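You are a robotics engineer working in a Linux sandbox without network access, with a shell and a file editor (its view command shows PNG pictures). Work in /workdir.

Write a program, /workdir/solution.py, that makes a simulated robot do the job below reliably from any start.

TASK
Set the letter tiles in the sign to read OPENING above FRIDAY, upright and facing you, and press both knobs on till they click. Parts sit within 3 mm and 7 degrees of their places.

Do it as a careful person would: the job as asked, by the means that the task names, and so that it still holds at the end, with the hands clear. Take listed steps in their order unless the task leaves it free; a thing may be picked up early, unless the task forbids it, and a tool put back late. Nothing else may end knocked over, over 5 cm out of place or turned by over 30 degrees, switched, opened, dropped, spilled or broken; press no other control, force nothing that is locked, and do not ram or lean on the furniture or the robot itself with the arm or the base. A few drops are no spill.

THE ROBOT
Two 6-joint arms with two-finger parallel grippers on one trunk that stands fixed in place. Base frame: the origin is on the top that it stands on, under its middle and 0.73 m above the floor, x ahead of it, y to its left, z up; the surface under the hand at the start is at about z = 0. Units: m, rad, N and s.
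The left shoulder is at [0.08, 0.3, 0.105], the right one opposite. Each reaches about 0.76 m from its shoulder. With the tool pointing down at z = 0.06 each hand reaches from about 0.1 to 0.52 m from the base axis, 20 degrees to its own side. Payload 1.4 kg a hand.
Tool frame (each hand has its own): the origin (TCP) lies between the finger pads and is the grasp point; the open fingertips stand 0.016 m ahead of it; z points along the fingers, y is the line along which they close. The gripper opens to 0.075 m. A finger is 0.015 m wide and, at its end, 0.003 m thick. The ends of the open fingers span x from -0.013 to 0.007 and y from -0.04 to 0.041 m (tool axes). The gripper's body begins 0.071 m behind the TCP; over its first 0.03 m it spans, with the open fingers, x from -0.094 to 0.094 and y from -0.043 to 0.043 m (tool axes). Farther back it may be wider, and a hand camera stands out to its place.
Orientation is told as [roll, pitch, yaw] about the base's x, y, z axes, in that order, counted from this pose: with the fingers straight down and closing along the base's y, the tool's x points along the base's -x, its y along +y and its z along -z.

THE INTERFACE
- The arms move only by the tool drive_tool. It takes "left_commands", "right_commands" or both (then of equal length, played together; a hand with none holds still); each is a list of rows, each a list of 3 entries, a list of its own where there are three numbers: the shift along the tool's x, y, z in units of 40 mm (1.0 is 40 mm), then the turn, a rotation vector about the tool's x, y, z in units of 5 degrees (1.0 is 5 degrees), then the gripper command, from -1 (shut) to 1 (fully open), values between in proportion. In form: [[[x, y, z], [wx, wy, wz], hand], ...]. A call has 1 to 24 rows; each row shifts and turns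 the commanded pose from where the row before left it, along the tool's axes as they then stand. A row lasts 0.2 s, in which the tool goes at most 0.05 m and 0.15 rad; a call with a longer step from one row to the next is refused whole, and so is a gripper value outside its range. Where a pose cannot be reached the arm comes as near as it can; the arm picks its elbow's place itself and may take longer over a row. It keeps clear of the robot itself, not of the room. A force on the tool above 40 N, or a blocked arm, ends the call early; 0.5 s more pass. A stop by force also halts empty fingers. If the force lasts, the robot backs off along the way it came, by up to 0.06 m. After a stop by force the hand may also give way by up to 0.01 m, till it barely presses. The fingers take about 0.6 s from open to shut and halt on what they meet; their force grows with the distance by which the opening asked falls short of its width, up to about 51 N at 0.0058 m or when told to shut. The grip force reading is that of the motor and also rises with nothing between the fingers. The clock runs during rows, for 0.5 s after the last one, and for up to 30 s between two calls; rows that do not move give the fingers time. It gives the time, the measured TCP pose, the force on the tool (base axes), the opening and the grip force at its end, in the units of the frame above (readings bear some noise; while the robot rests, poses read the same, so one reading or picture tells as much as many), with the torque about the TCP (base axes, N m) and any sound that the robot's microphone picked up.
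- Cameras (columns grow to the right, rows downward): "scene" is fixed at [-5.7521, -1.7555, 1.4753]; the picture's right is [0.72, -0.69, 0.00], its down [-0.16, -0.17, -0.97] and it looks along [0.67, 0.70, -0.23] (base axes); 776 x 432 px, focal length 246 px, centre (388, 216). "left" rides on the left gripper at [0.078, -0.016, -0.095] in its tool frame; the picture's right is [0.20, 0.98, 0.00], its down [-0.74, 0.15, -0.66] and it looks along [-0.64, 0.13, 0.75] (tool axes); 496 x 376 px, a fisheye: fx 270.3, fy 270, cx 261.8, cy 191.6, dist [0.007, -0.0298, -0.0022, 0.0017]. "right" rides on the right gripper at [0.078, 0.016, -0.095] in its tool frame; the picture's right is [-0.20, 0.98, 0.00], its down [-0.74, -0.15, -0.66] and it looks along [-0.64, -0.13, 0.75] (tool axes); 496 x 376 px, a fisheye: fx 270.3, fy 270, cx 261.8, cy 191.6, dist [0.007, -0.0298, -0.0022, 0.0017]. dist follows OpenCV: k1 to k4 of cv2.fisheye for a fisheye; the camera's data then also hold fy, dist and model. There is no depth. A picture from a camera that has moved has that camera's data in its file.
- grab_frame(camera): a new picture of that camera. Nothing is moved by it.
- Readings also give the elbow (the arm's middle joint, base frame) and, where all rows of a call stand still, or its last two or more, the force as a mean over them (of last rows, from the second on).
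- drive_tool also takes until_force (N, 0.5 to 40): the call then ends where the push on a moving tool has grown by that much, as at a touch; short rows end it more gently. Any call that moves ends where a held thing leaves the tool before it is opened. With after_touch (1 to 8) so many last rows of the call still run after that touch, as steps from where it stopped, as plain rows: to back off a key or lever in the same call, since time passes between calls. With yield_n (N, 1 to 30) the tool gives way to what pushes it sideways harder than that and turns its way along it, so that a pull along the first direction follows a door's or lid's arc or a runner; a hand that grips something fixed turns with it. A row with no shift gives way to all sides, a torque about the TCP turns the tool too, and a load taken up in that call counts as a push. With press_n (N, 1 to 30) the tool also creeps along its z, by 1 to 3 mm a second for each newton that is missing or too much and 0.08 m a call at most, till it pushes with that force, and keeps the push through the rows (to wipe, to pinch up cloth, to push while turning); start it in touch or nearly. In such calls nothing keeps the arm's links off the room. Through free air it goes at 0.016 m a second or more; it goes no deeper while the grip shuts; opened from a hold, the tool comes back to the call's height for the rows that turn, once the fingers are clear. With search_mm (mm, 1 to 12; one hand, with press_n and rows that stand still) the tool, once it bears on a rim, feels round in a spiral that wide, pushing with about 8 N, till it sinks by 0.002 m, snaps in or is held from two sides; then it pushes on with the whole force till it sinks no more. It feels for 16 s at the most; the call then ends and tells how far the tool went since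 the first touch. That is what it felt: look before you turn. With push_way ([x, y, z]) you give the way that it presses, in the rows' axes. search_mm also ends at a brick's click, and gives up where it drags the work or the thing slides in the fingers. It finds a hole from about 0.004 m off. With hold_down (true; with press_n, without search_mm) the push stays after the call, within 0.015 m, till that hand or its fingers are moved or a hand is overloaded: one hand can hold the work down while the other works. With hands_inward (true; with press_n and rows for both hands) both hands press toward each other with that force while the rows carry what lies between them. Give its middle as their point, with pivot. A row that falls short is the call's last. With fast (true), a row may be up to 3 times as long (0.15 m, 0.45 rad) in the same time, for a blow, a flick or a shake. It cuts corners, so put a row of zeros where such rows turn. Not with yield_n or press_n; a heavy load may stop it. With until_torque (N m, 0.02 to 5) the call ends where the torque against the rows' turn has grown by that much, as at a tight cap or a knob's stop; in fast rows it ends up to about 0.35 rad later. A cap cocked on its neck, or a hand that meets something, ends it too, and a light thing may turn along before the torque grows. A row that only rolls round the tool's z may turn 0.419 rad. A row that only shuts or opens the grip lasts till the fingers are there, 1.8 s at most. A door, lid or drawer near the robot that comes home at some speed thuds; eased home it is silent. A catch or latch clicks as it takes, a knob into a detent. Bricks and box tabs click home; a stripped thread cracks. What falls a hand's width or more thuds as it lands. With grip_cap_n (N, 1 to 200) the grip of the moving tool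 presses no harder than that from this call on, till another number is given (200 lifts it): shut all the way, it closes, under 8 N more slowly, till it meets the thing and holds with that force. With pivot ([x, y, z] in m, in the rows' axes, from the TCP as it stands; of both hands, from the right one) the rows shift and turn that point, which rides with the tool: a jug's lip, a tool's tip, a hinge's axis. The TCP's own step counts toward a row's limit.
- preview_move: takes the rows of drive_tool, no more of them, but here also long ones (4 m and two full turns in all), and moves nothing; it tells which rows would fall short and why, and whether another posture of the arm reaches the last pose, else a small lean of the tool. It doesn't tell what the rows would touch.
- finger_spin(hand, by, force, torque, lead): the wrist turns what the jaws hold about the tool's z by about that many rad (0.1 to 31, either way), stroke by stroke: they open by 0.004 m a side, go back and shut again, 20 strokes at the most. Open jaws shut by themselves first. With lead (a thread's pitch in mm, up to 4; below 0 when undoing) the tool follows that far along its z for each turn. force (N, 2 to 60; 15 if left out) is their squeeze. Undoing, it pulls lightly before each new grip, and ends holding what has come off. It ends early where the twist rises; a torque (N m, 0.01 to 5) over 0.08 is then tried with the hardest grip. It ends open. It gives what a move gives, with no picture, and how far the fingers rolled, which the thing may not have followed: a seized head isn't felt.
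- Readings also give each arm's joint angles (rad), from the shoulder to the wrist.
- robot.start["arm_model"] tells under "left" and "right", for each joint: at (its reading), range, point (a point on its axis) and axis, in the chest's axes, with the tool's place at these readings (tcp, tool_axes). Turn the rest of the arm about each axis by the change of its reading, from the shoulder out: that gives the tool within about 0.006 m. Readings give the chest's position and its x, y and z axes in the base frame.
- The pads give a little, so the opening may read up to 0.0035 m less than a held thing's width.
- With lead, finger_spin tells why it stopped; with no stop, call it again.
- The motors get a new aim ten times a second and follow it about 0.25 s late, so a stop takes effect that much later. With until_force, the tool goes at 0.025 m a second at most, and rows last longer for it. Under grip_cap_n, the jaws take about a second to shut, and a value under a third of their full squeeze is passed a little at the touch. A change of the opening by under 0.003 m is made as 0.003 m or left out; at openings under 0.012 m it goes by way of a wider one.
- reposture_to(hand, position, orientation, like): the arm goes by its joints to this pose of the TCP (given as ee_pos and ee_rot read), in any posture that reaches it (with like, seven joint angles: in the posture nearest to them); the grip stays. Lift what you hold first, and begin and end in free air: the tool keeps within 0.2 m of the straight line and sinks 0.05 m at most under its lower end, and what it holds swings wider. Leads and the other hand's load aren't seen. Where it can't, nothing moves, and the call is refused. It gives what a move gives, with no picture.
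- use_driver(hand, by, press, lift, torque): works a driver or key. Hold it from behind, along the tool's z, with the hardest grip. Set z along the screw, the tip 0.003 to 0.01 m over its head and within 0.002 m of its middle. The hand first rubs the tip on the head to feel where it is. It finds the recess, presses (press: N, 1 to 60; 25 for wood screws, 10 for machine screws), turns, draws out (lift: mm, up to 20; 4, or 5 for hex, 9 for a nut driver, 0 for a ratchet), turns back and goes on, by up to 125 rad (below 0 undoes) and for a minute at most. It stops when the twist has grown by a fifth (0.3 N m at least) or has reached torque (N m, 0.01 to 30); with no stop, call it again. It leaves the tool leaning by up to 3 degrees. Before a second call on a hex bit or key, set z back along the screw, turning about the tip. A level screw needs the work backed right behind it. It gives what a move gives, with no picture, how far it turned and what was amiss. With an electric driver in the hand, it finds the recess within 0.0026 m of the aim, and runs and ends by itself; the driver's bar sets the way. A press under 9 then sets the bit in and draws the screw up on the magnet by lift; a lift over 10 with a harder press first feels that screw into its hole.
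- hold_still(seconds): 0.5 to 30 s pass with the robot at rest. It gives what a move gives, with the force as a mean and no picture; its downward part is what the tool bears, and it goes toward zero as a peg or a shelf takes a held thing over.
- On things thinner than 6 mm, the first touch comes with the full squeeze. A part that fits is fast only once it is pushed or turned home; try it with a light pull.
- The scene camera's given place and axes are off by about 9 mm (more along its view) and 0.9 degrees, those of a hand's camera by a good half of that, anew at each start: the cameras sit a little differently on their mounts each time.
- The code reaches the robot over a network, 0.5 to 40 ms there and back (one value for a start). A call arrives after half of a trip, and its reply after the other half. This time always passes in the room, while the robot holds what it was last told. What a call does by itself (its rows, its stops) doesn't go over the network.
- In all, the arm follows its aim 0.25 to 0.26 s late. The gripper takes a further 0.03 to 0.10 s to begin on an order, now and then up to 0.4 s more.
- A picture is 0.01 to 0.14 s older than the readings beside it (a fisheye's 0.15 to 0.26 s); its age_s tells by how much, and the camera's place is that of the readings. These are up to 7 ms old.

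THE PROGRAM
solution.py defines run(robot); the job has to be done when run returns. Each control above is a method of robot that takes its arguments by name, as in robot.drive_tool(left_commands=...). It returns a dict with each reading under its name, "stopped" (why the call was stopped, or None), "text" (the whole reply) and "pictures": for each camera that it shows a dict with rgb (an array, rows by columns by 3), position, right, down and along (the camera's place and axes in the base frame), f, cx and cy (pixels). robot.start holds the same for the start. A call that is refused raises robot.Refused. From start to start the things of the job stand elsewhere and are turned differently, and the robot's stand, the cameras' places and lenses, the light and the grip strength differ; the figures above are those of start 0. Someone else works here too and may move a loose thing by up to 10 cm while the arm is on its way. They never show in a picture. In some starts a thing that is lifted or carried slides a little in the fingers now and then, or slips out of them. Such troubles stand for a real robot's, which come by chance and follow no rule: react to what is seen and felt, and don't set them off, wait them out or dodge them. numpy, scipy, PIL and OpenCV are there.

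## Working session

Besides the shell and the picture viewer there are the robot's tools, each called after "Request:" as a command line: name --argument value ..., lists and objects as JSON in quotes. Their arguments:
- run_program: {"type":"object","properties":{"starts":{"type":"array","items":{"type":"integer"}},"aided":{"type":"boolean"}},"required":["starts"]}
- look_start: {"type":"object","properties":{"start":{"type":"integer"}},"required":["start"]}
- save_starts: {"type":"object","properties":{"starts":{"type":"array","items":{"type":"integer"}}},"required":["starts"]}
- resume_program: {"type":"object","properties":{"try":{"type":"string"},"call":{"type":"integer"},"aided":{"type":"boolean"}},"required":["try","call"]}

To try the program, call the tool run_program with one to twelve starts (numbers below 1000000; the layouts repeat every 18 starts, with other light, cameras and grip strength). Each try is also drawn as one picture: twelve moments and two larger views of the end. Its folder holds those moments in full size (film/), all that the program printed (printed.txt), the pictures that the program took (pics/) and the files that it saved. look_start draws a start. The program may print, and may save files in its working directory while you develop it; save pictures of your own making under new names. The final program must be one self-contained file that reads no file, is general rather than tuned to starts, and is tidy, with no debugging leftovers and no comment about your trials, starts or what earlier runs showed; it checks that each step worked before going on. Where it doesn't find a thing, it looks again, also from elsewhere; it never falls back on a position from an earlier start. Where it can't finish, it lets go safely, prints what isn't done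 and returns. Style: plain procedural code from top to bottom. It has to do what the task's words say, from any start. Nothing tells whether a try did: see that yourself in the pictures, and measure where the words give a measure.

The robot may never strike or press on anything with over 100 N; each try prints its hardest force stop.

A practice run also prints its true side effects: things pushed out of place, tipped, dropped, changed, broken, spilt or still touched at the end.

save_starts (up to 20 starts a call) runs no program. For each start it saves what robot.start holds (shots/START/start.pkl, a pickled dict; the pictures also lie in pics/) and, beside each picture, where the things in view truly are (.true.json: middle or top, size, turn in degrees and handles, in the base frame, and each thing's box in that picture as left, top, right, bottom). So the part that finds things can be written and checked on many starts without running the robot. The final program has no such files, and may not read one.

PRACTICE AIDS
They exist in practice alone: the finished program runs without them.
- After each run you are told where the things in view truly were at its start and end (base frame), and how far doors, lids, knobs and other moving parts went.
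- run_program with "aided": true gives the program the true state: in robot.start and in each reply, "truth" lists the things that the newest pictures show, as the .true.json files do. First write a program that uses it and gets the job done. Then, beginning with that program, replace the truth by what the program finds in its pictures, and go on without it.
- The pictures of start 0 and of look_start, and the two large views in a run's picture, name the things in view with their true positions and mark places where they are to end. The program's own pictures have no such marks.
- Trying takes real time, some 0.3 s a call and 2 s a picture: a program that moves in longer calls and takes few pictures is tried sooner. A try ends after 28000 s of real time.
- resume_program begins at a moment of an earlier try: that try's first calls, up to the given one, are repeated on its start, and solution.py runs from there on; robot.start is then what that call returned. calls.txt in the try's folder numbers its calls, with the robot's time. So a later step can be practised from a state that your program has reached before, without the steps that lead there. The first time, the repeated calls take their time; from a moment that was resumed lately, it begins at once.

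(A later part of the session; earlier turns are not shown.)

```bash
cd /workdir; wc -l src/*.py dev/*.py; cat src/p1_base.py src/p2_shapes.py
```

```text
   165 src/p1_base.py
   102 src/p2_shapes.py
   185 src/p3_vision.py
   136 src/p4_filter.py
   116 src/p5_find.py
   114 src/p6_room.py
   293 src/p7_move.py
   138 src/p7s_survey.py
   104 src/p8_plan.py
   109 src/p9_tiles.py
    25 src/pz_run.py
    24 dev/ba0.py
    44 dev/ba1.py
    46 dev/ba2.py
     5 dev/build.py
     9 dev/check.py
     8 dev/data.py
   117 dev/eng.py
    25 dev/err1.py
    14 dev/feat0.py
    46 dev/harness.py
    53 dev/kin.py
    56 dev/lib0.py
  1487 dev/main.py
    27 dev/models.py
    14 dev/mont.py
    34 dev/off.py
    13 dev/t1.py
     8 dev/t10.py
    25 dev/t11.py
    11 dev/t12.py
    12 dev/t2.py
    21 dev/t3.py
     7 dev/t4.py
    23 dev/t5.py
    31 dev/t6.py
    14 dev/t7.py
    15 dev/t8.py
    16 dev/t9.py
    28 dev/vis0.py
  3720 total
"""Set the letter tiles in the sign to read OPENING above FRIDAY and press both knobs on.

The hand cameras find the sign, the holders, the tiles and the knobs by fitting their shapes to the
pictures. The same fits teach a filter how far each arm is from where it reads. Every pick and
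every insertion is aimed by a fresh picture and checked by another.
"""
import math
from types import SimpleNamespace as Record

import cv2
import numpy as np
from scipy.ndimage import correlate1d, gaussian_filter, maximum_filter
from scipy.optimize import linear_sum_assignment
from scipy.spatial import ConvexHull

MM, DEG = 0.001, math.pi / 180
WORDS = ("OPENING", "FRIDAY")
SIDE = {"left": 1.0, "right": -1.0}
OTHER = {"left": "right", "right": "left"}
UP = np.array([0.0, 0.0, 1.0])
W = Record()  # all that is known about the robot and the table; run() fills it


class Trouble(Exception):
    """A step did not work; the caller looks again and tries anew."""


# ---------------------------------------------------------------- rigid motions

def rx(a):
    c, s = math.cos(a), math.sin(a)
    return np.array([[1, 0, 0], [0, c, -s], [0, s, c]])


def ry(a):
    c, s = math.cos(a), math.sin(a)
    return np.array([[c, 0, s], [0, 1, 0], [-s, 0, c]])


def rz(a):
    c, s = math.cos(a), math.sin(a)
    return np.array([[c, -s, 0], [s, c, 0], [0, 0, 1]])


def rot(vector):
    return cv2.Rodrigues(np.array(vector, float))[0]


def rotvec(R):
    axis = np.array([R[2, 1] - R[1, 2], R[0, 2] - R[2, 0], R[1, 0] - R[0, 1]]) / 2
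    sine, cosine = norm(axis), (R[0, 0] + R[1, 1] + R[2, 2] - 1) / 2
    if cosine < -0.9:
        return cv2.Rodrigues(np.array(R))[0].ravel()
    return axis * (math.atan2(sine, cosine) / sine if sine > 1e-12 else 1)


def frame(R=np.eye(3), p=(0, 0, 0)):
    T = np.eye(4)
    T[:3, :3], T[:3, 3] = R, p
    return T


def shift(x, y, z):
    return frame(p=(x, y, z))


def inv(T):
    return frame(T[:3, :3].T, -T[:3, :3].T @ T[:3, 3])


def carry(T, points):
    return np.asarray(points) @ T[:3, :3].T + T[:3, 3]


def exp6(v):
    return frame(rot(v[:3]), v[3:6])


def log6(T):
    return np.concatenate([rotvec(T[:3, :3]), T[:3, 3]])


def norm(v):
    return np.sqrt(np.sum(np.square(v), axis=-1))


def unit(v):
    return v / (norm(v)[..., None] + 1e-12)


def wrap(angle):
    return (angle + math.pi) % (2 * math.pi) - math.pi


def spread(turn, move):
    """Covariance of a pose from its standard deviations in degrees and millimetres."""
    return np.diag(np.r_[np.ones(3) * turn * DEG, np.ones(3) * move * MM] ** 2)


# ---------------------------------------------------------------- the arm

DOWN = np.diag([-1.0, 1.0, -1.0])
UPPER, FORE, WRIST, HAND, ASIDE = 0.264, math.hypot(0.245, 0.06), 0.0741, 0.1661, 0.044
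ELBOW_ZERO = math.pi / 2 + math.atan2(0.06, 0.245)
LOWEST = np.array([-2.583, -1.535, 0.035, -1.535, 0.035, -2.059])
HIGHEST = np.array([3.019, 2.059, 3.054, 1.535, 3.106, 2.059])


def foot(hand):
    return np.array([0.06, SIDE[hand] * 0.3, 0.0])


def chain(hand, q):
    """The places of shoulder, elbow and both wrist joints, and the tool's pose."""
    side = SIDE[hand]
    R = rz(-side * q[0])
    rise = ELBOW_ZERO - q[1] - q[2]
    shoulder = foot(hand) + R @ (0.02, 0, 0.105)
    elbow = shoulder + R @ (UPPER * math.sin(q[1]), 0, UPPER * math.cos(q[1]))
    bend = elbow + R @ (FORE * math.cos(rise), 0, FORE * math.sin(rise))
    R = R @ ry(q[1] + q[2] + q[3] - math.pi)
    wrist = bend - WRIST * R[:, 2]
    R = R @ rx(side * (q[4] - math.pi / 2)) @ rz(side * q[5]) @ DOWN
    return (shoulder, elbow, bend, wrist), frame(R, wrist + HAND * R[:, 2] + ASIDE * R[:, 0])


def forward(hand, q):
    return chain(hand, q)[1]


def inverse(hand, T):
    """Joint angles for a tool pose; None where the arm is too short."""
    side = SIDE[hand]
    wrist = T[:3, 3] - HAND * T[:3, 2] - ASIDE * T[:3, 0] - foot(hand)
    swing = math.atan2(wrist[1], wrist[0])
    R = rz(-swing) @ T[:3, :3] @ DOWN
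    pitch = math.atan2(R[0, 2], R[2, 2])
    lean = math.asin(min(1, max(-1, -R[1, 2])))
    out = math.hypot(wrist[0], wrist[1]) - 0.02 + WRIST * math.sin(pitch)
    up = wrist[2] - 0.105 + WRIST * math.cos(pitch)
    span, slope = math.hypot(out, up), math.atan2(up, out)
    if not 0.03 < span < UPPER + FORE - 1e-4:
        return None
    q2 = math.pi / 2 - slope - math.acos((UPPER ** 2 + span ** 2 - FORE ** 2) / (2 * UPPER * span))
    q3 = ELBOW_ZERO - q2 - slope + math.acos((FORE ** 2 + span ** 2 - UPPER ** 2) / (2 * FORE * span))
    return np.array([-side * swing, q2, q3, pitch + math.pi - q2 - q3, side * lean + math.pi / 2,
                     side * math.atan2(R[1, 0], R[1, 1])])


def spare(q):
    """How far the joints are from their limits, and from folding the hand onto the shoulder."""
    if q is None:
        return -1.0
    return min((q - LOWEST).min(), (HIGHEST - q).min(), q[2] - 14 * DEG, q[1] + 38 * DEG)


def tool_pose(p, heading=0.0, pitch=0.0):
    return frame(rz(heading) @ ry(-pitch) @ DOWN, p)


def read_pose(reply, hand):
    roll, pitch, yaw = reply[hand + "_ee_rot"]
    return frame(rz(yaw) @ ry(pitch) @ rx(roll) @ DOWN, reply[hand + "_ee_pos"])


# ---------------------------------------------------------------- shapes (millimetres)

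TABLE, DARK, BASE, BRASS, WOOD, CREAM, BROWN, INK = range(8)
TILE_THICK, TILE_WIDE, TILE_TALL = 9 * MM, 44 * MM, 66 * MM
BALL_RADIUS, COLLAR_END = 12 * MM, 24 * MM


def solid(corners, material):
    """A convex body with its edges and face planes."""
    points = np.array(corners, float) * MM
    hull = ConvexHull(points)
    edges, normals = [], []
    for i, (triangle, beside) in enumerate(zip(hull.simplices, hull.neighbors)):
        for k, j in enumerate(beside):
            if j > i and hull.equations[i, :3] @ hull.equations[j, :3] < 0.9995:
                edges.append(np.delete(triangle, k))
                normals.append(hull.equations[[i, j], :3])
    middle = (points.min(0) + points.max(0)) / 2
    return Record(points=points, edges=np.array(edges), normals=np.array(normals), material=material,
                  planes=np.unique(hull.equations.round(7), axis=0), middle=middle,
                  radius=norm(points - middle).max())


def box(xs, ys, zs, material):
    return solid([(x, y, z) for x in xs for y in ys for z in zs], material)


def turned(x, y, rings, material, sides=16):
    angles = np.arange(sides) * 2 * math.pi / sides
    return solid([(x + r * math.cos(a), y + r * math.sin(a), z) for r, z in rings for a in angles], material)


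def rail(slots, gap, length, outer, wall, end, material):
    """A row of slots: two side walls and the dividers between them."""
    x, _, z = slots[0]
    ys = sorted(slot[1] for slot in slots)
    first, last = ys[0] - length / 2 - end, ys[-1] + length / 2 + end
    walls = [box((x + k * gap / 2, x + k * outer / 2), (first, last), (z, z + wall), material) for k in (-1, 1)]
    spans = zip([first] + [y + length / 2 for y in ys], [y - length / 2 for y in ys] + [last])
    return walls + [box((x - gap / 2, x + gap / 2), span, (z, z + wall), material) for span in spans]


# Slots from left to right, back row first. A thing's x points away from the robot.
SIGN_ROWS = [[(30.4, (3 - i) * 50.1, 54) for i in range(7)], [(-29.7, (2.5 - i) * 50.1, 12) for i in range(6)]]
SIGN_WALL, HOLDER_WALL = 15.6, 11.0
POSTS = [(30.2, 192.4, 104), (30.2, -192.4, 104)]
HOLDER_ROWS = {hand: [[(36, (1.5 - i) * 54, 40) for i in range(4)],
                      [(-34, (1 + side / 2 - i) * 54, 12) for i in range(3)]] for hand, side in SIDE.items()}


def sign_shape():
    parts = [box((-49.6, 49.6), (-205, 205), (0, 12), BASE), box((17.5, 43.3), (-178, 178), (12, 54), BASE)]
    for row in SIGN_ROWS:
        parts += rail(row, 11.35, 46.4, 18.9, SIGN_WALL, 3.8, BRASS)
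    for x, y, z in POSTS:
        parts += [turned(x, y, [(9.5, 12), (9.5, z)], BRASS),
                  turned(x, y, [(3.8, z), (3.8, z + 10), (2.3, z + 12)], BRASS, 10)]
    return parts


def holder_shape(hand):
    parts = [box((-54.5, 54.5), (-110, 110), (0, 12), WOOD), box((22.7, 49.3), (-109.5, 109.5), (12, 40), WOOD)]
    for row in HOLDER_ROWS[hand]:
        parts += rail(row, 13, 47, 19.5, HOLDER_WALL, 3.4, WOOD)
    return parts


def drawing_shape():
    """A leaning sheet with a picture of the finished sign on it."""
    def patch(ys, heights, proud, material):
        return solid([(-96 + z * 184 / 265 - d, y, z) for y in ys for z in heights for d in (0, proud)], material)
    return [solid([(x, y, z) for x, z in ((-96, 0), (96, 0), (88, 265)) for y in (-210, 210)], CREAM),
            patch((-194, 194), (41, 53), 0.3, BASE), patch((-171, 171), (53, 131), 0.3, BASE),
            patch((-142, 142), (61, 119), 0.6, CREAM), patch((-192, -175), (53, 200), 0.3, BRASS),
            patch((175, 192), (53, 200), 0.3, BRASS)]


def finger_shapes(opening):
    """Both fingers in the tool's frame, from sections of (z, x range, y range)."""
    sections = [(16, (-5.5, 5.9), (0, 2.6)), (-4.5, (-24.3, 4.1), (0.6, 6.9)), (-36.3, (-55.2, 5.3), (3.2, 18.3))]
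    return [solid([(x, k * (opening / MM / 2 + y), z) for z, xs, ys in sections[j:j + 2] for x in xs for y in ys], DARK)
            for k in (-1, 1) for j in (0, 1)]


def hand_shape(opening):
    """All of the gripper that its own camera sees."""
    half = opening / MM / 2
    roots = [solid([(x, k * (half + y), z) for z, xs, ys in [(-36.3, (-55.2, 5.3), (3.2, 18.3)), (-57, (-70, 9), (1, 31)),
                                                             (-72, (-70, 9), (1, 31))] for x in xs for y in ys], DARK)
             for k in (-1, 1)]
    return finger_shapes(opening) + roots + [box((-100, 0), (-60, 60), (-120, -64), DARK)]


# A tile's origin is the middle of its bottom, and its letter looks along -x.
# A knob's origin is the middle of its ball, and its collar lies along -z.
TILE = [box((-4.5, 4), (-22, 22), (0, 66), CREAM), box((4, 4.5), (-21.5, 21.5), (0.5, 65.5), BROWN)]
KNOB = [turned(0, 0, [(9.5, -24), (9.5, -11.5)], BRASS),
        turned(0, 0, [(12 * math.cos(a * DEG), 12 * math.sin(a * DEG)) for a in range(-80, 81, 20)], BRASS)]
FIXTURES = {"sign": sign_shape(), "left": holder_shape("left"), "right": holder_shape("right"),
            "drawing": drawing_shape(), "carton": [box((-70, 70), (-110, 110), (0, 80), WOOD)]}
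```

```bash
cd /workdir; cat src/p3_vision.py src/p4_filter.py
```

```text
# ---------------------------------------------------------------- pictures

# Pictures are turned by half a turn, so that the fingers hang from the top.
FOCAL, CENTRE, SIZE = np.array([270.3, 270.0]), np.array([233.2, 183.4]), (496, 376)
LENS = (0.007, -0.0298, -0.0022, 0.0017)

# How each material looks beside the gripper's body: share, then mean and spread of
# log(red / green), log(green / blue) and log(green).
LOOKS = [
    (TABLE, 1.5, (-0.16, -0.085, 1.25), (0.025, 0.025, 0.22)), (TABLE, 0.5, (-0.135, -0.06, 0.7), (0.03, 0.035, 0.35)),
    (DARK, 1.0, (-0.01, -0.01, 0.15), (0.03, 0.035, 0.22)), (DARK, 0.5, (0.02, 0.05, -0.1), (0.04, 0.045, 0.3)),
    (BASE, 0.6, (0.14, -0.03, 0.55), (0.05, 0.035, 0.28)), (BASE, 0.4, (0.27, 0.1, -0.1), (0.05, 0.055, 0.3)),
    (BRASS, 0.4, (0.35, 0.8, 0.1), (0.08, 0.16, 0.4)), (BRASS, 0.6, (0.17, 0.56, 0.85), (0.07, 0.12, 0.45)),
    (WOOD, 0.45, (0.25, 0.36, 0.8), (0.035, 0.05, 0.3)), (WOOD, 0.55, (0.17, 0.25, 1.2), (0.035, 0.045, 0.25)),
    (CREAM, 0.7, (0.06, 0.09, 1.35), (0.04, 0.045, 0.28)), (CREAM, 0.4, (-0.01, 0.01, 1.6), (0.03, 0.04, 0.25)),
    (BROWN, 0.5, (0.39, 0.43, 0.5), (0.055, 0.065, 0.25)),
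    (INK, 0.4, (0.6, 0.21, 0.15), (0.14, 0.11, 0.3)), (INK, 0.1, (0.32, 0.15, 0.65), (0.07, 0.06, 0.2)),
]
COLOUR_LOW, COLOUR_STEP, COLOUR_BINS = np.array([-0.6, -0.6, 1.7]), np.array([0.025, 0.035, 0.07]), (90, 75, 58)


def lens(angle):
    square = angle * angle
    return 1 + square * (LENS[0] + square * (LENS[1] + square * (LENS[2] + square * LENS[3])))


def project(points):
    off = np.hypot(points[..., 0], points[..., 1]) + 1e-12
    angle = np.minimum(np.arctan2(off, points[..., 2]), 1.5)
    return CENTRE + FOCAL * points[..., :2] * (angle * lens(angle) / off)[..., None]


def rays_of(pixels):
    flat = (pixels - CENTRE) / FOCAL
    angle = off = norm(flat) + 1e-12
    for _ in range(8):
        angle = off / lens(np.minimum(angle, 1.3))
    return np.concatenate([flat * (np.sin(angle) / off)[..., None], np.cos(angle)[..., None]], -1)


def in_view(pixels, margin=4):
    inside = ((pixels > margin) & (pixels < np.array(SIZE) - 1 - margin)).all(-1)
    return inside & (norm(pixels - CENTRE) < 262)


def sample(image, pixels):
    """The image at an array of pixels (rows, columns, 2); it may have many channels."""
    at = pixels.astype(np.float32)
    if image.ndim == 3 and image.shape[2] > 4:
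        return np.concatenate([sample(image[..., :4], at), sample(image[..., 4:], at)], -1)
    return cv2.remap(image, at[..., 0], at[..., 1], cv2.INTER_LINEAR, borderMode=cv2.BORDER_REPLICATE)


def colour_of(rgb):
    logs = np.log(rgb + 6)
    return np.stack([logs[..., 0] - logs[..., 1], logs[..., 1] - logs[..., 2], logs[..., 1]], -1)


def colour_bin(colour):
    bins = np.clip((colour - COLOUR_LOW) / COLOUR_STEP, 0, np.array(COLOUR_BINS) - 1).astype(int)
    return np.ravel_multi_index(np.moveaxis(bins, -1, 0), COLOUR_BINS)


def make_palette(images):
    """A table from colour to the chance of each material, for one camera's cast and exposure."""
    body = np.median([colour_of(cv2.blur(image[12:44, 180:300].astype(np.float32), (5, 5))) for image in images], (0, 1, 2))
    random = np.random.default_rng(0)
    counts = np.zeros((8, np.prod(COLOUR_BINS)))
    for material, share, mean, deviation in LOOKS:
        noise = random.normal(size=(60000, 3)) / np.sqrt(random.chisquare(7, (60000, 1)) / 7)
        a, b, green = (body + mean + noise * deviation).clip(-3, 8).T
        rgb = (np.exp(np.stack([green + a, green, green - b], -1)) - 6).clip(0, 255)
        counts[material] += share * np.bincount(colour_bin(colour_of(rgb)), minlength=counts.shape[1])
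    counts = counts.reshape(8, *COLOUR_BINS)
    counts = (gaussian_filter(counts, (0, 1, 1, 1)) + 0.02 * gaussian_filter(counts, (0, 4, 4, 4))).reshape(8, -1)
    return Record(body=body, chance=(counts / (counts.sum(0) + 1e-3)).T.astype(np.float32))


def develop(pic):
    """Work out which material each pixel shows."""
    rgb = pic.image.astype(np.float32)
    pic.root = np.sqrt(rgb + 4)
    pic.colour = colour_of(cv2.GaussianBlur(rgb, (0, 0), 0.6))
    pic.chance = W.palette[pic.hand].chance[colour_bin(pic.colour)]


def cast(rays, things):
    """Depth, material and index of what each ray meets first; a thing is (solids, pose in the camera)."""
    depth, material, index = np.full(len(rays), np.inf), np.full(len(rays), TABLE), np.full(len(rays), -1)
    for k, (solids, M) in enumerate(things):
        eye, ways = -M[:3, :3].T @ M[:3, 3], rays @ M[:3, :3]
        for part in solids:
            to_middle = part.middle - eye
            gap = to_middle @ to_middle - part.radius ** 2
            near = np.flatnonzero(ways @ to_middle > math.sqrt(gap)) if gap > 0 else np.arange(len(ways))
            height = -(part.planes[:, :3] @ eye + part.planes[:, 3])
            front = height < 0
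            if not len(near) or not front.any():
                continue
            rate = part.planes[:, :3] @ ways[near].T
            enter = (height[front, None] / np.minimum(rate[front], -1e-9)).max(0)
            leave = (height[~front, None] / np.maximum(rate[~front], 1e-9)).min(0)
            hit = (enter < leave) & (enter < depth[near])
            depth[near[hit]], material[near[hit]], index[near[hit]] = enter[hit], part.material, k
    return depth, material, index


def outline(solids, M, others, spacing=3.0):
    """Points on the visible edges of a thing, with their normals in the picture and the materials on both sides."""
    eye = -M[:3, :3].T @ M[:3, 3]
    ends = np.concatenate([part.points[part.edges] for part in solids])
    normals = np.concatenate([part.normals for part in solids])
    facing = np.einsum("ejk,ek->ej", normals, eye - ends[:, 0]) > 0
    sharp = np.einsum("ek,ek->e", normals[:, 0], normals[:, 1]) < 0.6
    ends = ends[(facing[:, 0] != facing[:, 1]) | (facing[:, 0] & sharp)]
    along = ends[:, 1] - ends[:, 0]
    count = np.ceil(norm(along) * FOCAL[0] / norm(ends.mean(1) - eye) / spacing).astype(int).clip(1, 150)
    edge = np.repeat(np.arange(len(count)), count)
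    share = (np.arange(len(edge)) - np.repeat(np.cumsum(count) - count, count) + 0.5) / count[edge]
    points = ends[edge, 0] + along[edge] * share[:, None]
    pixels, distance = project(carry(M, points)), norm(points - eye)
    tangent = project(carry(M, points + 1e-4 * unit(along)[edge])) - pixels
    keep = in_view(pixels) & (norm(tangent) * distance > 2e-5 * FOCAL[0])
    points, pixels, distance, across = points[keep], pixels[keep], distance[keep], unit(tangent[keep, ::-1] * (-1, 1))
    rays = rays_of(np.concatenate([pixels - 1.2 * across, pixels, pixels + 1.2 * across]))
    depth, material, index = (v.reshape(3, -1) for v in cast(rays, [(solids, M)] + others))
    keep = (depth[1] > distance - 0.7 * MM) & (index == 0).any(0) & ~((index > 0) & (depth < distance - 4 * MM)).any(0)
    return Record(points=points[keep], across=across[keep], before=material[0, keep], after=material[2, keep])


def contrast(pic, edges, line):
    chance, each = sample(pic.chance, line), np.arange(len(line))
    return (chance[each, :, edges.after] - chance[each, :, edges.before]) * in_view(line, 0)


def match(pic, edges, pixels, reach):
    """For each edge point: how far along its normal the picture shows that edge, and how clearly."""
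    step = max(0.5, reach / 5)
    steps = np.arange(-round(2.5 * reach / step) - 6, round(2.5 * reach / step) + 7) * step
    line = pixels[:, None] + edges.across[:, None] * steps[None, :, None]
    taps = np.arange(-6, 7)
    kernel = taps * np.exp(-(taps * step / max(1.5, reach / 2)) ** 2 / 2)
    score = correlate1d(contrast(pic, edges, line), kernel / kernel[7:].sum(), axis=1).clip(0, None) / 2
    if reach <= 1.5:
        slope = norm(correlate1d(sample(pic.root, line), [-0.5, -1, -1, 0, 1, 1, 0.5], axis=1)) / 5
        score = slope / (slope + 1) * (0.3 + score)
    score, steps, each = score[:, 6:-6], steps[6:-6], np.arange(len(pixels))
    best = np.argmax(score * np.exp(-(steps / (1.5 * reach)) ** 2 / 2), 1).clip(1, len(steps) - 2)
    for _ in range(2):
        best = (best + np.argmax([score[each, best + k] + 1e-9 * (k == 0) for k in (-1, 0, 1)], 0) - 1).clip(1, len(steps) - 2)
    left, peak, right = (score[each, best + k] for k in (-1, 0, 1))
    between = ((right - left) / (2 * (2 * peak - left - right) + 1e-6)).clip(-0.5, 0.5)
    return steps[best] + step * between, peak * ((peak >= left) & (peak >= right))


def fit(pic, solids, M, cov, others=(), reach=12, start=np.zeros(6)):
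    """Move a thing from its expected pose M in the camera, within cov, till its edges lie on the picture's.

    The result tells the pose, the share of edges that were found (good) and their number (count).
    """
    change, nudges = start, [exp6(1e-5 * axis) for axis in np.eye(6)]
    for width in [r for r in (24, 16, 12, 8, 5, 3, 2, 1.5, 1) if r <= max(reach, 2)]:
        edges = outline(solids, M @ exp6(change), list(others), 3 if width < 8 else 6)
        if len(edges.points) < 10:
            return Record(M=M, good=0.0, count=0)
        for _ in range(2):
            now = M @ exp6(change)
            pixels = project(carry(now, edges.points))
            offset, clear = match(pic, edges, pixels, width)
            J = np.stack([((project(carry(now @ nudge, edges.points)) - pixels) * edges.across).sum(1)
                          for nudge in nudges], 1) / 1e-5
            offset = offset + J @ change
            for _ in range(4):
                weight = (clear / width) ** 2 / (1 + ((offset - J @ change) / (0.7 * width)) ** 2) ** 2
                weight /= max(0.5, (clear ** 2).sum() / 60)
                info = J.T @ (J * weight[:, None])
                pull = np.linalg.solve(np.eye(6) + info @ cov, J.T @ (weight * offset))
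                change = cov @ pull
    M = M @ exp6(change)
    line = project(carry(M, edges.points))[:, None] + edges.across[:, None] * np.array([-2.0, 2.0])[:, None]
    found = (np.diff(contrast(pic, edges, line))[:, 0] > 0.5)[edges.before != edges.after]
    return Record(M=M, change=change, pull=pull, info=info, strain=float(pull @ change),
                  good=float(found.mean()) if len(found) else 0.0, count=len(found))


# ---------------------------------------------------------------- where arms and fixtures truly are

# For each arm: offsets of the joints, their sag and their play, the foot's pose, the hand's pose on the wrist,
# and a rest that changes from posture to posture.
OFFSET, SAG, PLAY, FOOT, FLANGE, REST = (slice(6 * k, 6 * k + 6) for k in range(6))
ARM_SPREAD = np.r_[[1.2 * DEG] + [2 * DEG] * 5, np.array([0, 1, 1, 3, 3, 0]) * DEG, [0.15 * DEG] * 6,
                   [0.6 * DEG] * 3, [8 * MM] * 3, [1 * DEG] * 3, [2 * MM] * 3, [0.4 * DEG] * 3, [1.8 * MM] * 3]
USUAL_PLAY = np.array([0.3, 0, 0, 0.1, 0.2, 0.2]) * DEG
FRICTION = np.array([0.5, 1.05, 1.05, 0.85, 0.7, 0.75]) * DEG
ARM_AT = {"left": 0, "right": 36}
FIXTURE_AT = {name: slice(72 + 3 * k, 75 + 3 * k) for k, name in enumerate(FIXTURES)}


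def reset_filter():
    W.state = np.zeros(72 + 3 * len(FIXTURES))
    W.cov = np.diag(np.r_[ARM_SPREAD, ARM_SPREAD, np.zeros(3 * len(FIXTURES))] ** 2)
    W.posture = {hand: np.zeros(6) for hand in SIDE}


def arm_state(hand, state=None):
    return (W.state if state is None else state)[ARM_AT[hand]:ARM_AT[hand] + 36]


def joint_error(hand, q, lag, errors):
    """True less read joint angles; lag is the command's lead over the reading."""
    joints, tool = chain(hand, q)
    arms = carry(tool, (-0.04, 0, -0.09)) - np.array(joints)
    outward = rz(-SIDE[hand] * q[0])
    levers = np.r_[0, arms[:3] @ outward[:, 0], arms[3] @ outward[:, 1] * SIDE[hand], 0]
    return errors[OFFSET] + errors[SAG] * levers * 4 - (USUAL_PLAY + errors[PLAY]) * np.clip(lag / FRICTION, -1, 1)


def true_pose(hand, q, lag=np.zeros(6), state=None):
    errors = arm_state(hand, state)
    tool = forward(hand, q + joint_error(hand, q, lag, errors))
    return exp6(errors[FOOT]) @ tool @ exp6(errors[FLANGE] + errors[REST])


def joints_for(hand, T):
    """The readings at which the tool truly has pose T; None where it is out of reach."""
    errors = arm_state(hand)
    q = inverse(hand, inv(exp6(errors[FOOT])) @ T @ inv(exp6(errors[FLANGE] + errors[REST])))
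    return None if q is None else q - joint_error(hand, q - errors[OFFSET], np.zeros(6), errors)


def fixture_pose(name, state=None):
    x, y, yaw = (W.state if state is None else state)[FIXTURE_AT[name]]
    return frame(rz(yaw), (x, y, 0))


def camera_pose(pic, state=None):
    return true_pose(pic.hand, pic.q, pic.lag, state) @ W.mount[pic.hand]


def age_rest(pic):
    """The unexplained rest of an arm's error is forgotten as the arm moves."""
    keep = 0.8 * math.exp(-norm(pic.q - W.posture[pic.hand]) / (25 * DEG))
    W.posture[pic.hand] = pic.q
    rest = ARM_AT[pic.hand] + np.arange(36)[REST]
    W.state[rest] *= keep
    W.cov[rest] *= keep
    W.cov[:, rest] *= keep
    W.cov[rest, rest] += (1 - keep ** 2) * ARM_SPREAD[REST] ** 2


def place_fixture(name, place, doubt):
    """Start afresh with a fixture's x, y and yaw."""
    at = FIXTURE_AT[name]
    W.state[at], W.cov[at], W.cov[:, at] = place, 0, 0
    W.cov[at, at] = np.diag([doubt, doubt, doubt / 0.2]) ** 2
    W.found.add(name)


def sensitivity(pic, pose_of):
    """A thing's expected pose in the camera, and how that changes with the filter's state."""
    M = inv(camera_pose(pic)) @ pose_of(W.state)
    J = np.zeros((6, len(W.state)))
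    for k in np.r_[ARM_AT[pic.hand]:ARM_AT[pic.hand] + 36, 72:len(W.state)]:
        state = W.state.copy()
        state[k] += 1e-5
        J[:, k] = log6(inv(camera_pose(pic, state) @ M) @ pose_of(state)) / 1e-5
    return M, J


def reach_for(solids, M, cov):
    """How many pixels a thing's edges may be off."""
    ends = np.concatenate([part.points for part in solids])
    pixels = project(carry(M, ends))
    ends, pixels = ends[in_view(pixels, -60)], pixels[in_view(pixels, -60)]
    if not len(ends):
        return 0
    values, vectors = np.linalg.eigh(cov)
    moves = [norm(project(carry(M @ exp6(v), ends)) - pixels) for v in (vectors * np.sqrt(values.clip(0, None))).T]
    return 2 + 1.3 * np.median(norm(np.transpose(moves)))


def scenery(pic, without=()):
    """All known things as (solids, pose in the camera), but for those named."""
    view = inv(camera_pose(pic))
    things = [(pic.gripper, inv(W.mount[pic.hand]))]
    things += [(FIXTURES[name], view @ fixture_pose(name)) for name in sorted(W.found) if name not in without]
    for part in W.parts:
        if not any(part is other for other in without) and part.where in ("seated", "loose", pic.hand):
            things.append((part.shape, inv(W.mount[pic.hand]) @ part.pose if part.where == pic.hand else view @ pose_of(part)))
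    return things


def pose_of(part):
    """Where a seated or loose part is."""
    return seat_pose(part.seat) @ part.pose if part.where == "seated" else part.pose


def seat_pose(seat):
    return fixture_pose(seat.fixture) @ shift(*seat.place)


def sight_fixture(pic, name, solids=None, least=0.45):
    """Fit a fixture to the picture and let the filter learn from it. Gives the fit; None where it isn't seen."""
    solids = solids or FIXTURES[name]
    M, J = sensitivity(pic, lambda state: fixture_pose(name, state))
    cov = J @ W.cov @ J.T
    reach = reach_for(solids, M, cov)
    if not reach:
        return None
    seen = fit(pic, solids, M, cov + spread(0.15, 0.5), scenery(pic, [name]), reach)
    if seen.count < 40:
        return None
    seen.agrees = seen.good > least and seen.strain < 40
    if seen.agrees:
        gain = W.cov @ J.T
        W.state = W.state + gain @ seen.pull
        W.cov = W.cov - gain @ np.linalg.solve(np.eye(6) + seen.info @ (cov + spread(0.15, 0.5)), seen.info) @ gain.T
        W.cov = (W.cov + W.cov.T) / 2
    return seen
```

```bash
cd /workdir; cat src/p5_find.py src/p6_room.py
```

```text
# ---------------------------------------------------------------- finding things

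CELL = 10 * MM
GRID_X, GRID_Y = np.arange(-0.05, 0.85, CELL), np.arange(-0.95, 0.95, CELL)
LEVELS = np.array([0, 12, 30, 50, 70, 95, 130, 170, 210, 250]) * MM
GRID = np.stack(np.meshgrid(LEVELS, GRID_X, GRID_Y, indexing="ij"), -1)[..., [1, 2, 0]]
PIXELS = np.stack(np.meshgrid(np.arange(0.0, SIZE[0]), np.arange(0.0, SIZE[1])), -1)
RAYS = rays_of(PIXELS)
ALIKE = np.eye(8, dtype=np.float32)
ALIKE[[BASE, BASE, CREAM, BROWN], [INK, BROWN, INK, INK]] = 0.6


def calibrate_mount(hand, pics):
    """Where the camera truly sits on the gripper, from the outline of the fingers."""
    side = SIDE[hand]
    axes = np.array([[-side * 0.2025, 0.739, -0.643], [-0.9792, -side * 0.153, side * 0.133], [0, 0.656, 0.754]])
    given = frame(rot(rotvec(axes)), (0.078, -side * 0.016, -0.095))
    lever = np.stack([log6(given @ exp6(1e-5 * axis) @ inv(given)) / 1e-5 for axis in np.eye(6)], 1)
    M, cov = inv(given), lever @ spread(0.5, np.array([4, 4, 10])) @ lever.T
    for wide in (True, False):
        group = [pic for pic in pics if pic.hand == hand and (pic.opening > 0.05) == wide]
        group = sorted(group, key=lambda pic: -pic.chance[70:250, 80:400, TABLE].mean())[:3]
        mean = Record(chance=np.mean([pic.chance for pic in group], 0), root=np.mean([pic.root for pic in group], 0))
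        fingers = finger_shapes(np.mean([pic.opening for pic in group]))
        trials = [fit(mean, fingers, M, cov, reach=16 if wide else 5, start=lever[:, 5] * along)
                  for along in ((0, -0.015, 0.015) if wide else (0,))]
        best = max(trials, key=lambda seen: seen.good)
        M, cov = best.M, np.linalg.inv(np.linalg.inv(cov) + best.info)
    W.mount[hand] = inv(M)
    return best.good


def mask_of(things, grow):
    """The pixels that these things cover, grown by some pixels."""
    covered = cast(RAYS[1::3, 1::3].reshape(-1, 3), things)[2].reshape(RAYS[1::3, 1::3].shape[:2]) >= 0
    covered = cv2.resize(covered.astype(np.uint8), SIZE, interpolation=cv2.INTER_NEAREST)
    return cv2.dilate(covered, cv2.getStructuringElement(cv2.MORPH_ELLIPSE, (2 * grow + 1,) * 2)) > 0


def vote_volume(pics):
    """For each material and each cell over the table: how well the pictures agree that it is there."""
    total, views = np.zeros(GRID.shape[:3] + (8,), np.float32), np.zeros(GRID.shape[:3], np.float32)
    for pic in pics:
        points = carry(inv(camera_pose(pic)), GRID).reshape(-1, len(GRID_Y), 3)
        pixels = project(points)
        free = np.float32(~mask_of(scenery(pic)[:1], 5) & in_view(PIXELS))
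        weight = (sample(free, pixels) * in_view(pixels) * np.minimum(1, (0.4 / norm(points)) ** 3)).reshape(views.shape)
        total += sample(cv2.blur(pic.chance, (5, 5)), pixels).reshape(total.shape) * weight[..., None]
        views += weight
    share = total @ ALIKE.T / (views[..., None] + 1e-6)
    return np.moveaxis((share - 0.4) * (views / (views + 0.1))[..., None], -1, 0)


def likely_places(volume, solids, count):
    """The x, y and yaw at which a thing best explains the volume."""
    ends = np.concatenate([part.points for part in solids])
    eye = np.array([-0.25, 0, 0.35])
    shadow = eye[:2] + (ends[:, :2] - eye[:2]) * (eye[2] / (eye[2] - np.minimum(ends[:, 2:], 0.15)))
    low, high = shadow.min(0) - 0.04, shadow.max(0) + (0, 0.04)
    rays = unit(np.array([(x, y, 0) for x in np.linspace(low[0], high[0], 24) for y in np.linspace(low[1], high[1], 28)]) - eye)
    depth, material, index = cast(rays, [(solids, shift(*-eye))])
    points = eye + rays * np.minimum(depth, -eye[2] / rays[:, 2])[:, None]
    around = (points[:, 0] < 0) & (np.abs(points[:, 1]) < ends[:, 1].max() + 0.04)
    points, material = points[(index == 0) | around], material[(index == 0) | around]
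    weights = 1 / np.sqrt(np.bincount(material)[material])
    levels = np.abs(points[:, 2:] - LEVELS).argmin(1)
    padded, yaws = np.pad(volume, ((0, 0), (0, 0), (45, 45), (45, 45))), np.arange(-50, 51, 5) * DEG
    score = np.zeros((len(yaws), len(GRID_X), len(GRID_Y)), np.float32)
    for k, yaw in enumerate(yaws):
        cells = np.round(points @ rz(yaw).T / CELL).astype(int) + 45
        for (i, j, _), level, kind, weight in zip(cells, levels, material, weights / weights.sum()):
            score[k] += weight * padded[kind, level, i:i + len(GRID_X), j:j + len(GRID_Y)]
    peaks = np.argwhere((score == maximum_filter(score, (7, 7, 7))) & (score > 0.02))
    peaks = sorted(peaks, key=lambda at: -score[tuple(at)])[:count]
    return [np.array([GRID_X[i], GRID_Y[j], yaws[k]]) for k, i, j in peaks]


def with_tiles(name):
    """A fixture's shape; a holder's with all its slots filled."""
    slots = sum(HOLDER_ROWS.get(name, []), [])
    return FIXTURES[name] + [solid(part.points / MM + slot, part.material) for slot in slots for part in TILE]


def showing(pics, name):
    """The pictures that show a fixture, the fullest view first."""
    def fullness(pic):
        points = carry(inv(camera_pose(pic)) @ fixture_pose(name), np.concatenate([part.points for part in FIXTURES[name][:2]]))
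        return in_view(project(points)).mean() ** 2 / norm(points).mean()
    return sorted((pic for pic in pics if fullness(pic) > 0.3), key=fullness, reverse=True)


def find_fixture(name, pics, volume):
    """Try the likeliest places of a fixture on the pictures, and keep the one that fits them best."""
    solids = with_tiles(name)
    before, best = (W.state.copy(), W.cov.copy()), (0, None, None)
    for place in likely_places(volume, solids, 4):
        W.state, W.cov = before[0].copy(), before[1].copy()
        if any(norm(place[:2] - fixture_pose(other)[:2, 3]) < 0.1 for other in W.found - {name}):
            continue
        place_fixture(name, place, 0.015)
        fits = []
        for pic in showing(pics, name)[:4]:
            age_rest(pic)
            fits.append(sight_fixture(pic, name, solids, 0.3))
        merit = sum(seen.good * seen.agrees for seen in fits if seen) / max(2, len(fits))
        best = max(best, (merit, W.state, W.cov), key=lambda trial: trial[0])
        if merit > 0.7:
            break
    W.merit[name] = best[0]
    if best[0] > 0.25:
        W.state, W.cov = best[1:]
    else:
        W.state, W.cov = before
        W.found.discard(name)


# ---------------------------------------------------------------- keeping clear

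def finger_balls():
    """One finger as balls (x, y, z, radius), its inner face at y = 0."""
    depths = [16, -4.5, -36.3, -57]
    balls = []
    for z in (14.5, 11, 7, 3, -2, -7, -13, -20, -28, -38, -50):
        far, near, inner, outer = (np.interp(-z, np.negative(depths), v) for v in
                                   ([-5.5, -24.3, -55.2, -70], [5.9, 4.1, 5.3, 9], [0, 0.6, 3.2, 1], [2.6, 6.9, 18.3, 31]))
        r = (outer - inner) / 2
        balls += [(x, inner + r, z, r) for x in np.linspace(far + r, near - r, 2 + int((near - far) / max(8, 2 * r)))]
    return np.array(balls) * MM


FINGER_BALLS = finger_balls()
BODY_BALLS = np.array([(x, y, -83, 18) for x in (-78, -55, -32, -10) for y in (-31, -10, 10, 31)]
                      + [(-44, 0, z, 33) for z in (-115, -140)] + [(84, 0, -102, 9), (50, 0, -118, 12)]) * MM
TILE_BALLS = np.array([(0, y, z, 4.5) for y in (-18.5, -9, 0, 9, 18.5) for z in (3.5, 12, 22, 33, 44, 54, 62.5)]) * MM
KNOB_BALLS = np.array([(0, 0, 0, 12), (0, 0, -16, 10)]) * MM


def block(T, xs, ys, zs):
    """An obstacle: a box given in millimetres in frame T, as its pose and half sizes."""
    spans = np.array([xs, ys, zs]) * MM
    return T @ shift(*spans.mean(1)), np.ptp(spans, axis=1) / 2


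def fixture_blocks(name):
    T = fixture_pose(name)
    if name == "drawing":
        return [block(T @ shift(-0.096, 0, 0) @ frame(ry(34.8 * DEG)), (0, 60), (-212, 212), (0, 323))]
    blocks = [block(T, *np.transpose([part.points.min(0), part.points.max(0)]) / MM) for part in FIXTURES[name][:2]]
    if name == "sign":
        blocks += [block(T, (x - 8.5, x + 8.5), (y - 8.5, y + 8.5), (12, z + 12)) for x, y, z in POSTS]
    for row in SIGN_ROWS if name == "sign" else HOLDER_ROWS.get(name, []):
        x, _, z = row[0]
        wall = SIGN_WALL if name == "sign" else HOLDER_WALL
        blocks.append(block(T, (x - 9.5, x + 9.5), (row[-1][1] - 27, row[0][1] + 27), (z, z + wall)))
    return blocks


def part_block(part, pose):
    return block(pose, *((-4.5, 4.5), (-22, 22), (0, 66)) if part.shape is TILE else ((-11, 11), (-11, 11), (-24, 12)))


def obstacles(hand, without=(), more=()):
    """All that a hand must not touch: table, fixtures, parts, the robot's own stand and its other arm."""
    blocks = [block(np.eye(4), (-2000, 2000), (-2000, 2000), (-100, 0)),
              block(np.eye(4), (-140, -20), (-60, 60), (0, 700)),
              block(shift(*foot(hand)), (-45, 45), (-45, 45), (0, 160))]
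    joints, tool = chain(OTHER[hand], W.q[OTHER[hand]])
    for a, b in zip((foot(OTHER[hand]),) + joints, joints):
        z = unit(b - a)
        x = unit(np.cross((0.01, 1, 0), z))
        blocks.append(block(frame(np.transpose([x, np.cross(z, x), z]), a), (-55, 55), (-55, 55), (-50, norm(b - a) / MM + 50)))
    blocks.append(block(tool, (-105, 110), (-80, 80), (-170, 25)))
    for name in sorted(W.found):
        blocks += fixture_blocks(name)
    blocks += [part_block(part, pose_of(part)) for part in W.parts
               if part.where in ("seated", "loose") and not any(part is other for other in without)]
    poses, halves = (np.array(v) for v in zip(*blocks, *more))
    return Record(middles=poses[:, :3, 3], axes=poses[:, :3, :3], halves=halves)


def hand_balls(hand, opening):
    fingers = [FINGER_BALLS * (1, k, 1, 1) + (0, k * opening / 2, 0, 0) for k in (-1, 1)]
    return np.concatenate(fingers + [BODY_BALLS, [(0.084, -SIDE[hand] * 0.016, -0.102, 0.021)]])


def part_balls(part, pose):
    balls = TILE_BALLS if part.shape is TILE else KNOB_BALLS
    return np.c_[carry(pose, balls[:, :3]), balls[:, 3]]


def gap(room, T, balls):
    """The least distance from some balls, given in frame T, to the obstacles."""
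    points = carry(T, balls[:, :3])
    middle = points.mean(0)
    off = np.abs(np.einsum("mk,mkj->mj", middle - room.middles, room.axes)) - room.halves
    near = norm(off.clip(0, None)) < (norm(points - middle) + balls[:, 3]).max() + 0.04
    if not near.any():
        return 0.04
    off = np.abs((points[None] - room.middles[near, None]) @ room.axes[near]) - room.halves[near, None]
    return min(0.04, (norm(off.clip(0, None)) + off.max(-1).clip(None, 0) - balls[:, 3]).min())


def arm_gap(room, hand, q, balls):
    """The least distance from the arm and all it carries to the obstacles and to its own upper arm."""
    (shoulder, elbow, bend, wrist), tool = chain(hand, q)
    links = np.array([(*point, 0.048) for point in (wrist, bend, (bend + elbow) / 2, elbow)])
    points, way = carry(tool, balls[:, :3]) - shoulder, unit(elbow - shoulder)
    own = (norm(points - np.outer((points @ way).clip(0, UPPER), way)) - balls[:, 3]).min() - 0.045
    return min(own, gap(room, np.eye(4), links), gap(room, true_pose(hand, q), balls))


def column(hand, T, pivot, axis, heights, slack=3 * DEG):
    """Tool poses straight above T, each leaning about the axis through the pivot as little as the arm's reach asks.

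    The list ends where the reach does.
    """
    toward = np.cross(axis, UP) @ (foot(hand) - pivot)
    poses, lean = [], 0.0
    for height in heights:
        while lean < 42 * DEG:
            pose = shift(*(pivot + height * UP)) @ frame(rot(axis * math.copysign(lean, toward))) @ shift(*-pivot) @ T
            if spare(joints_for(hand, pose)) > slack:
                poses.append(pose)
                break
            lean += 2 * DEG
        else:
            break
    return poses
```

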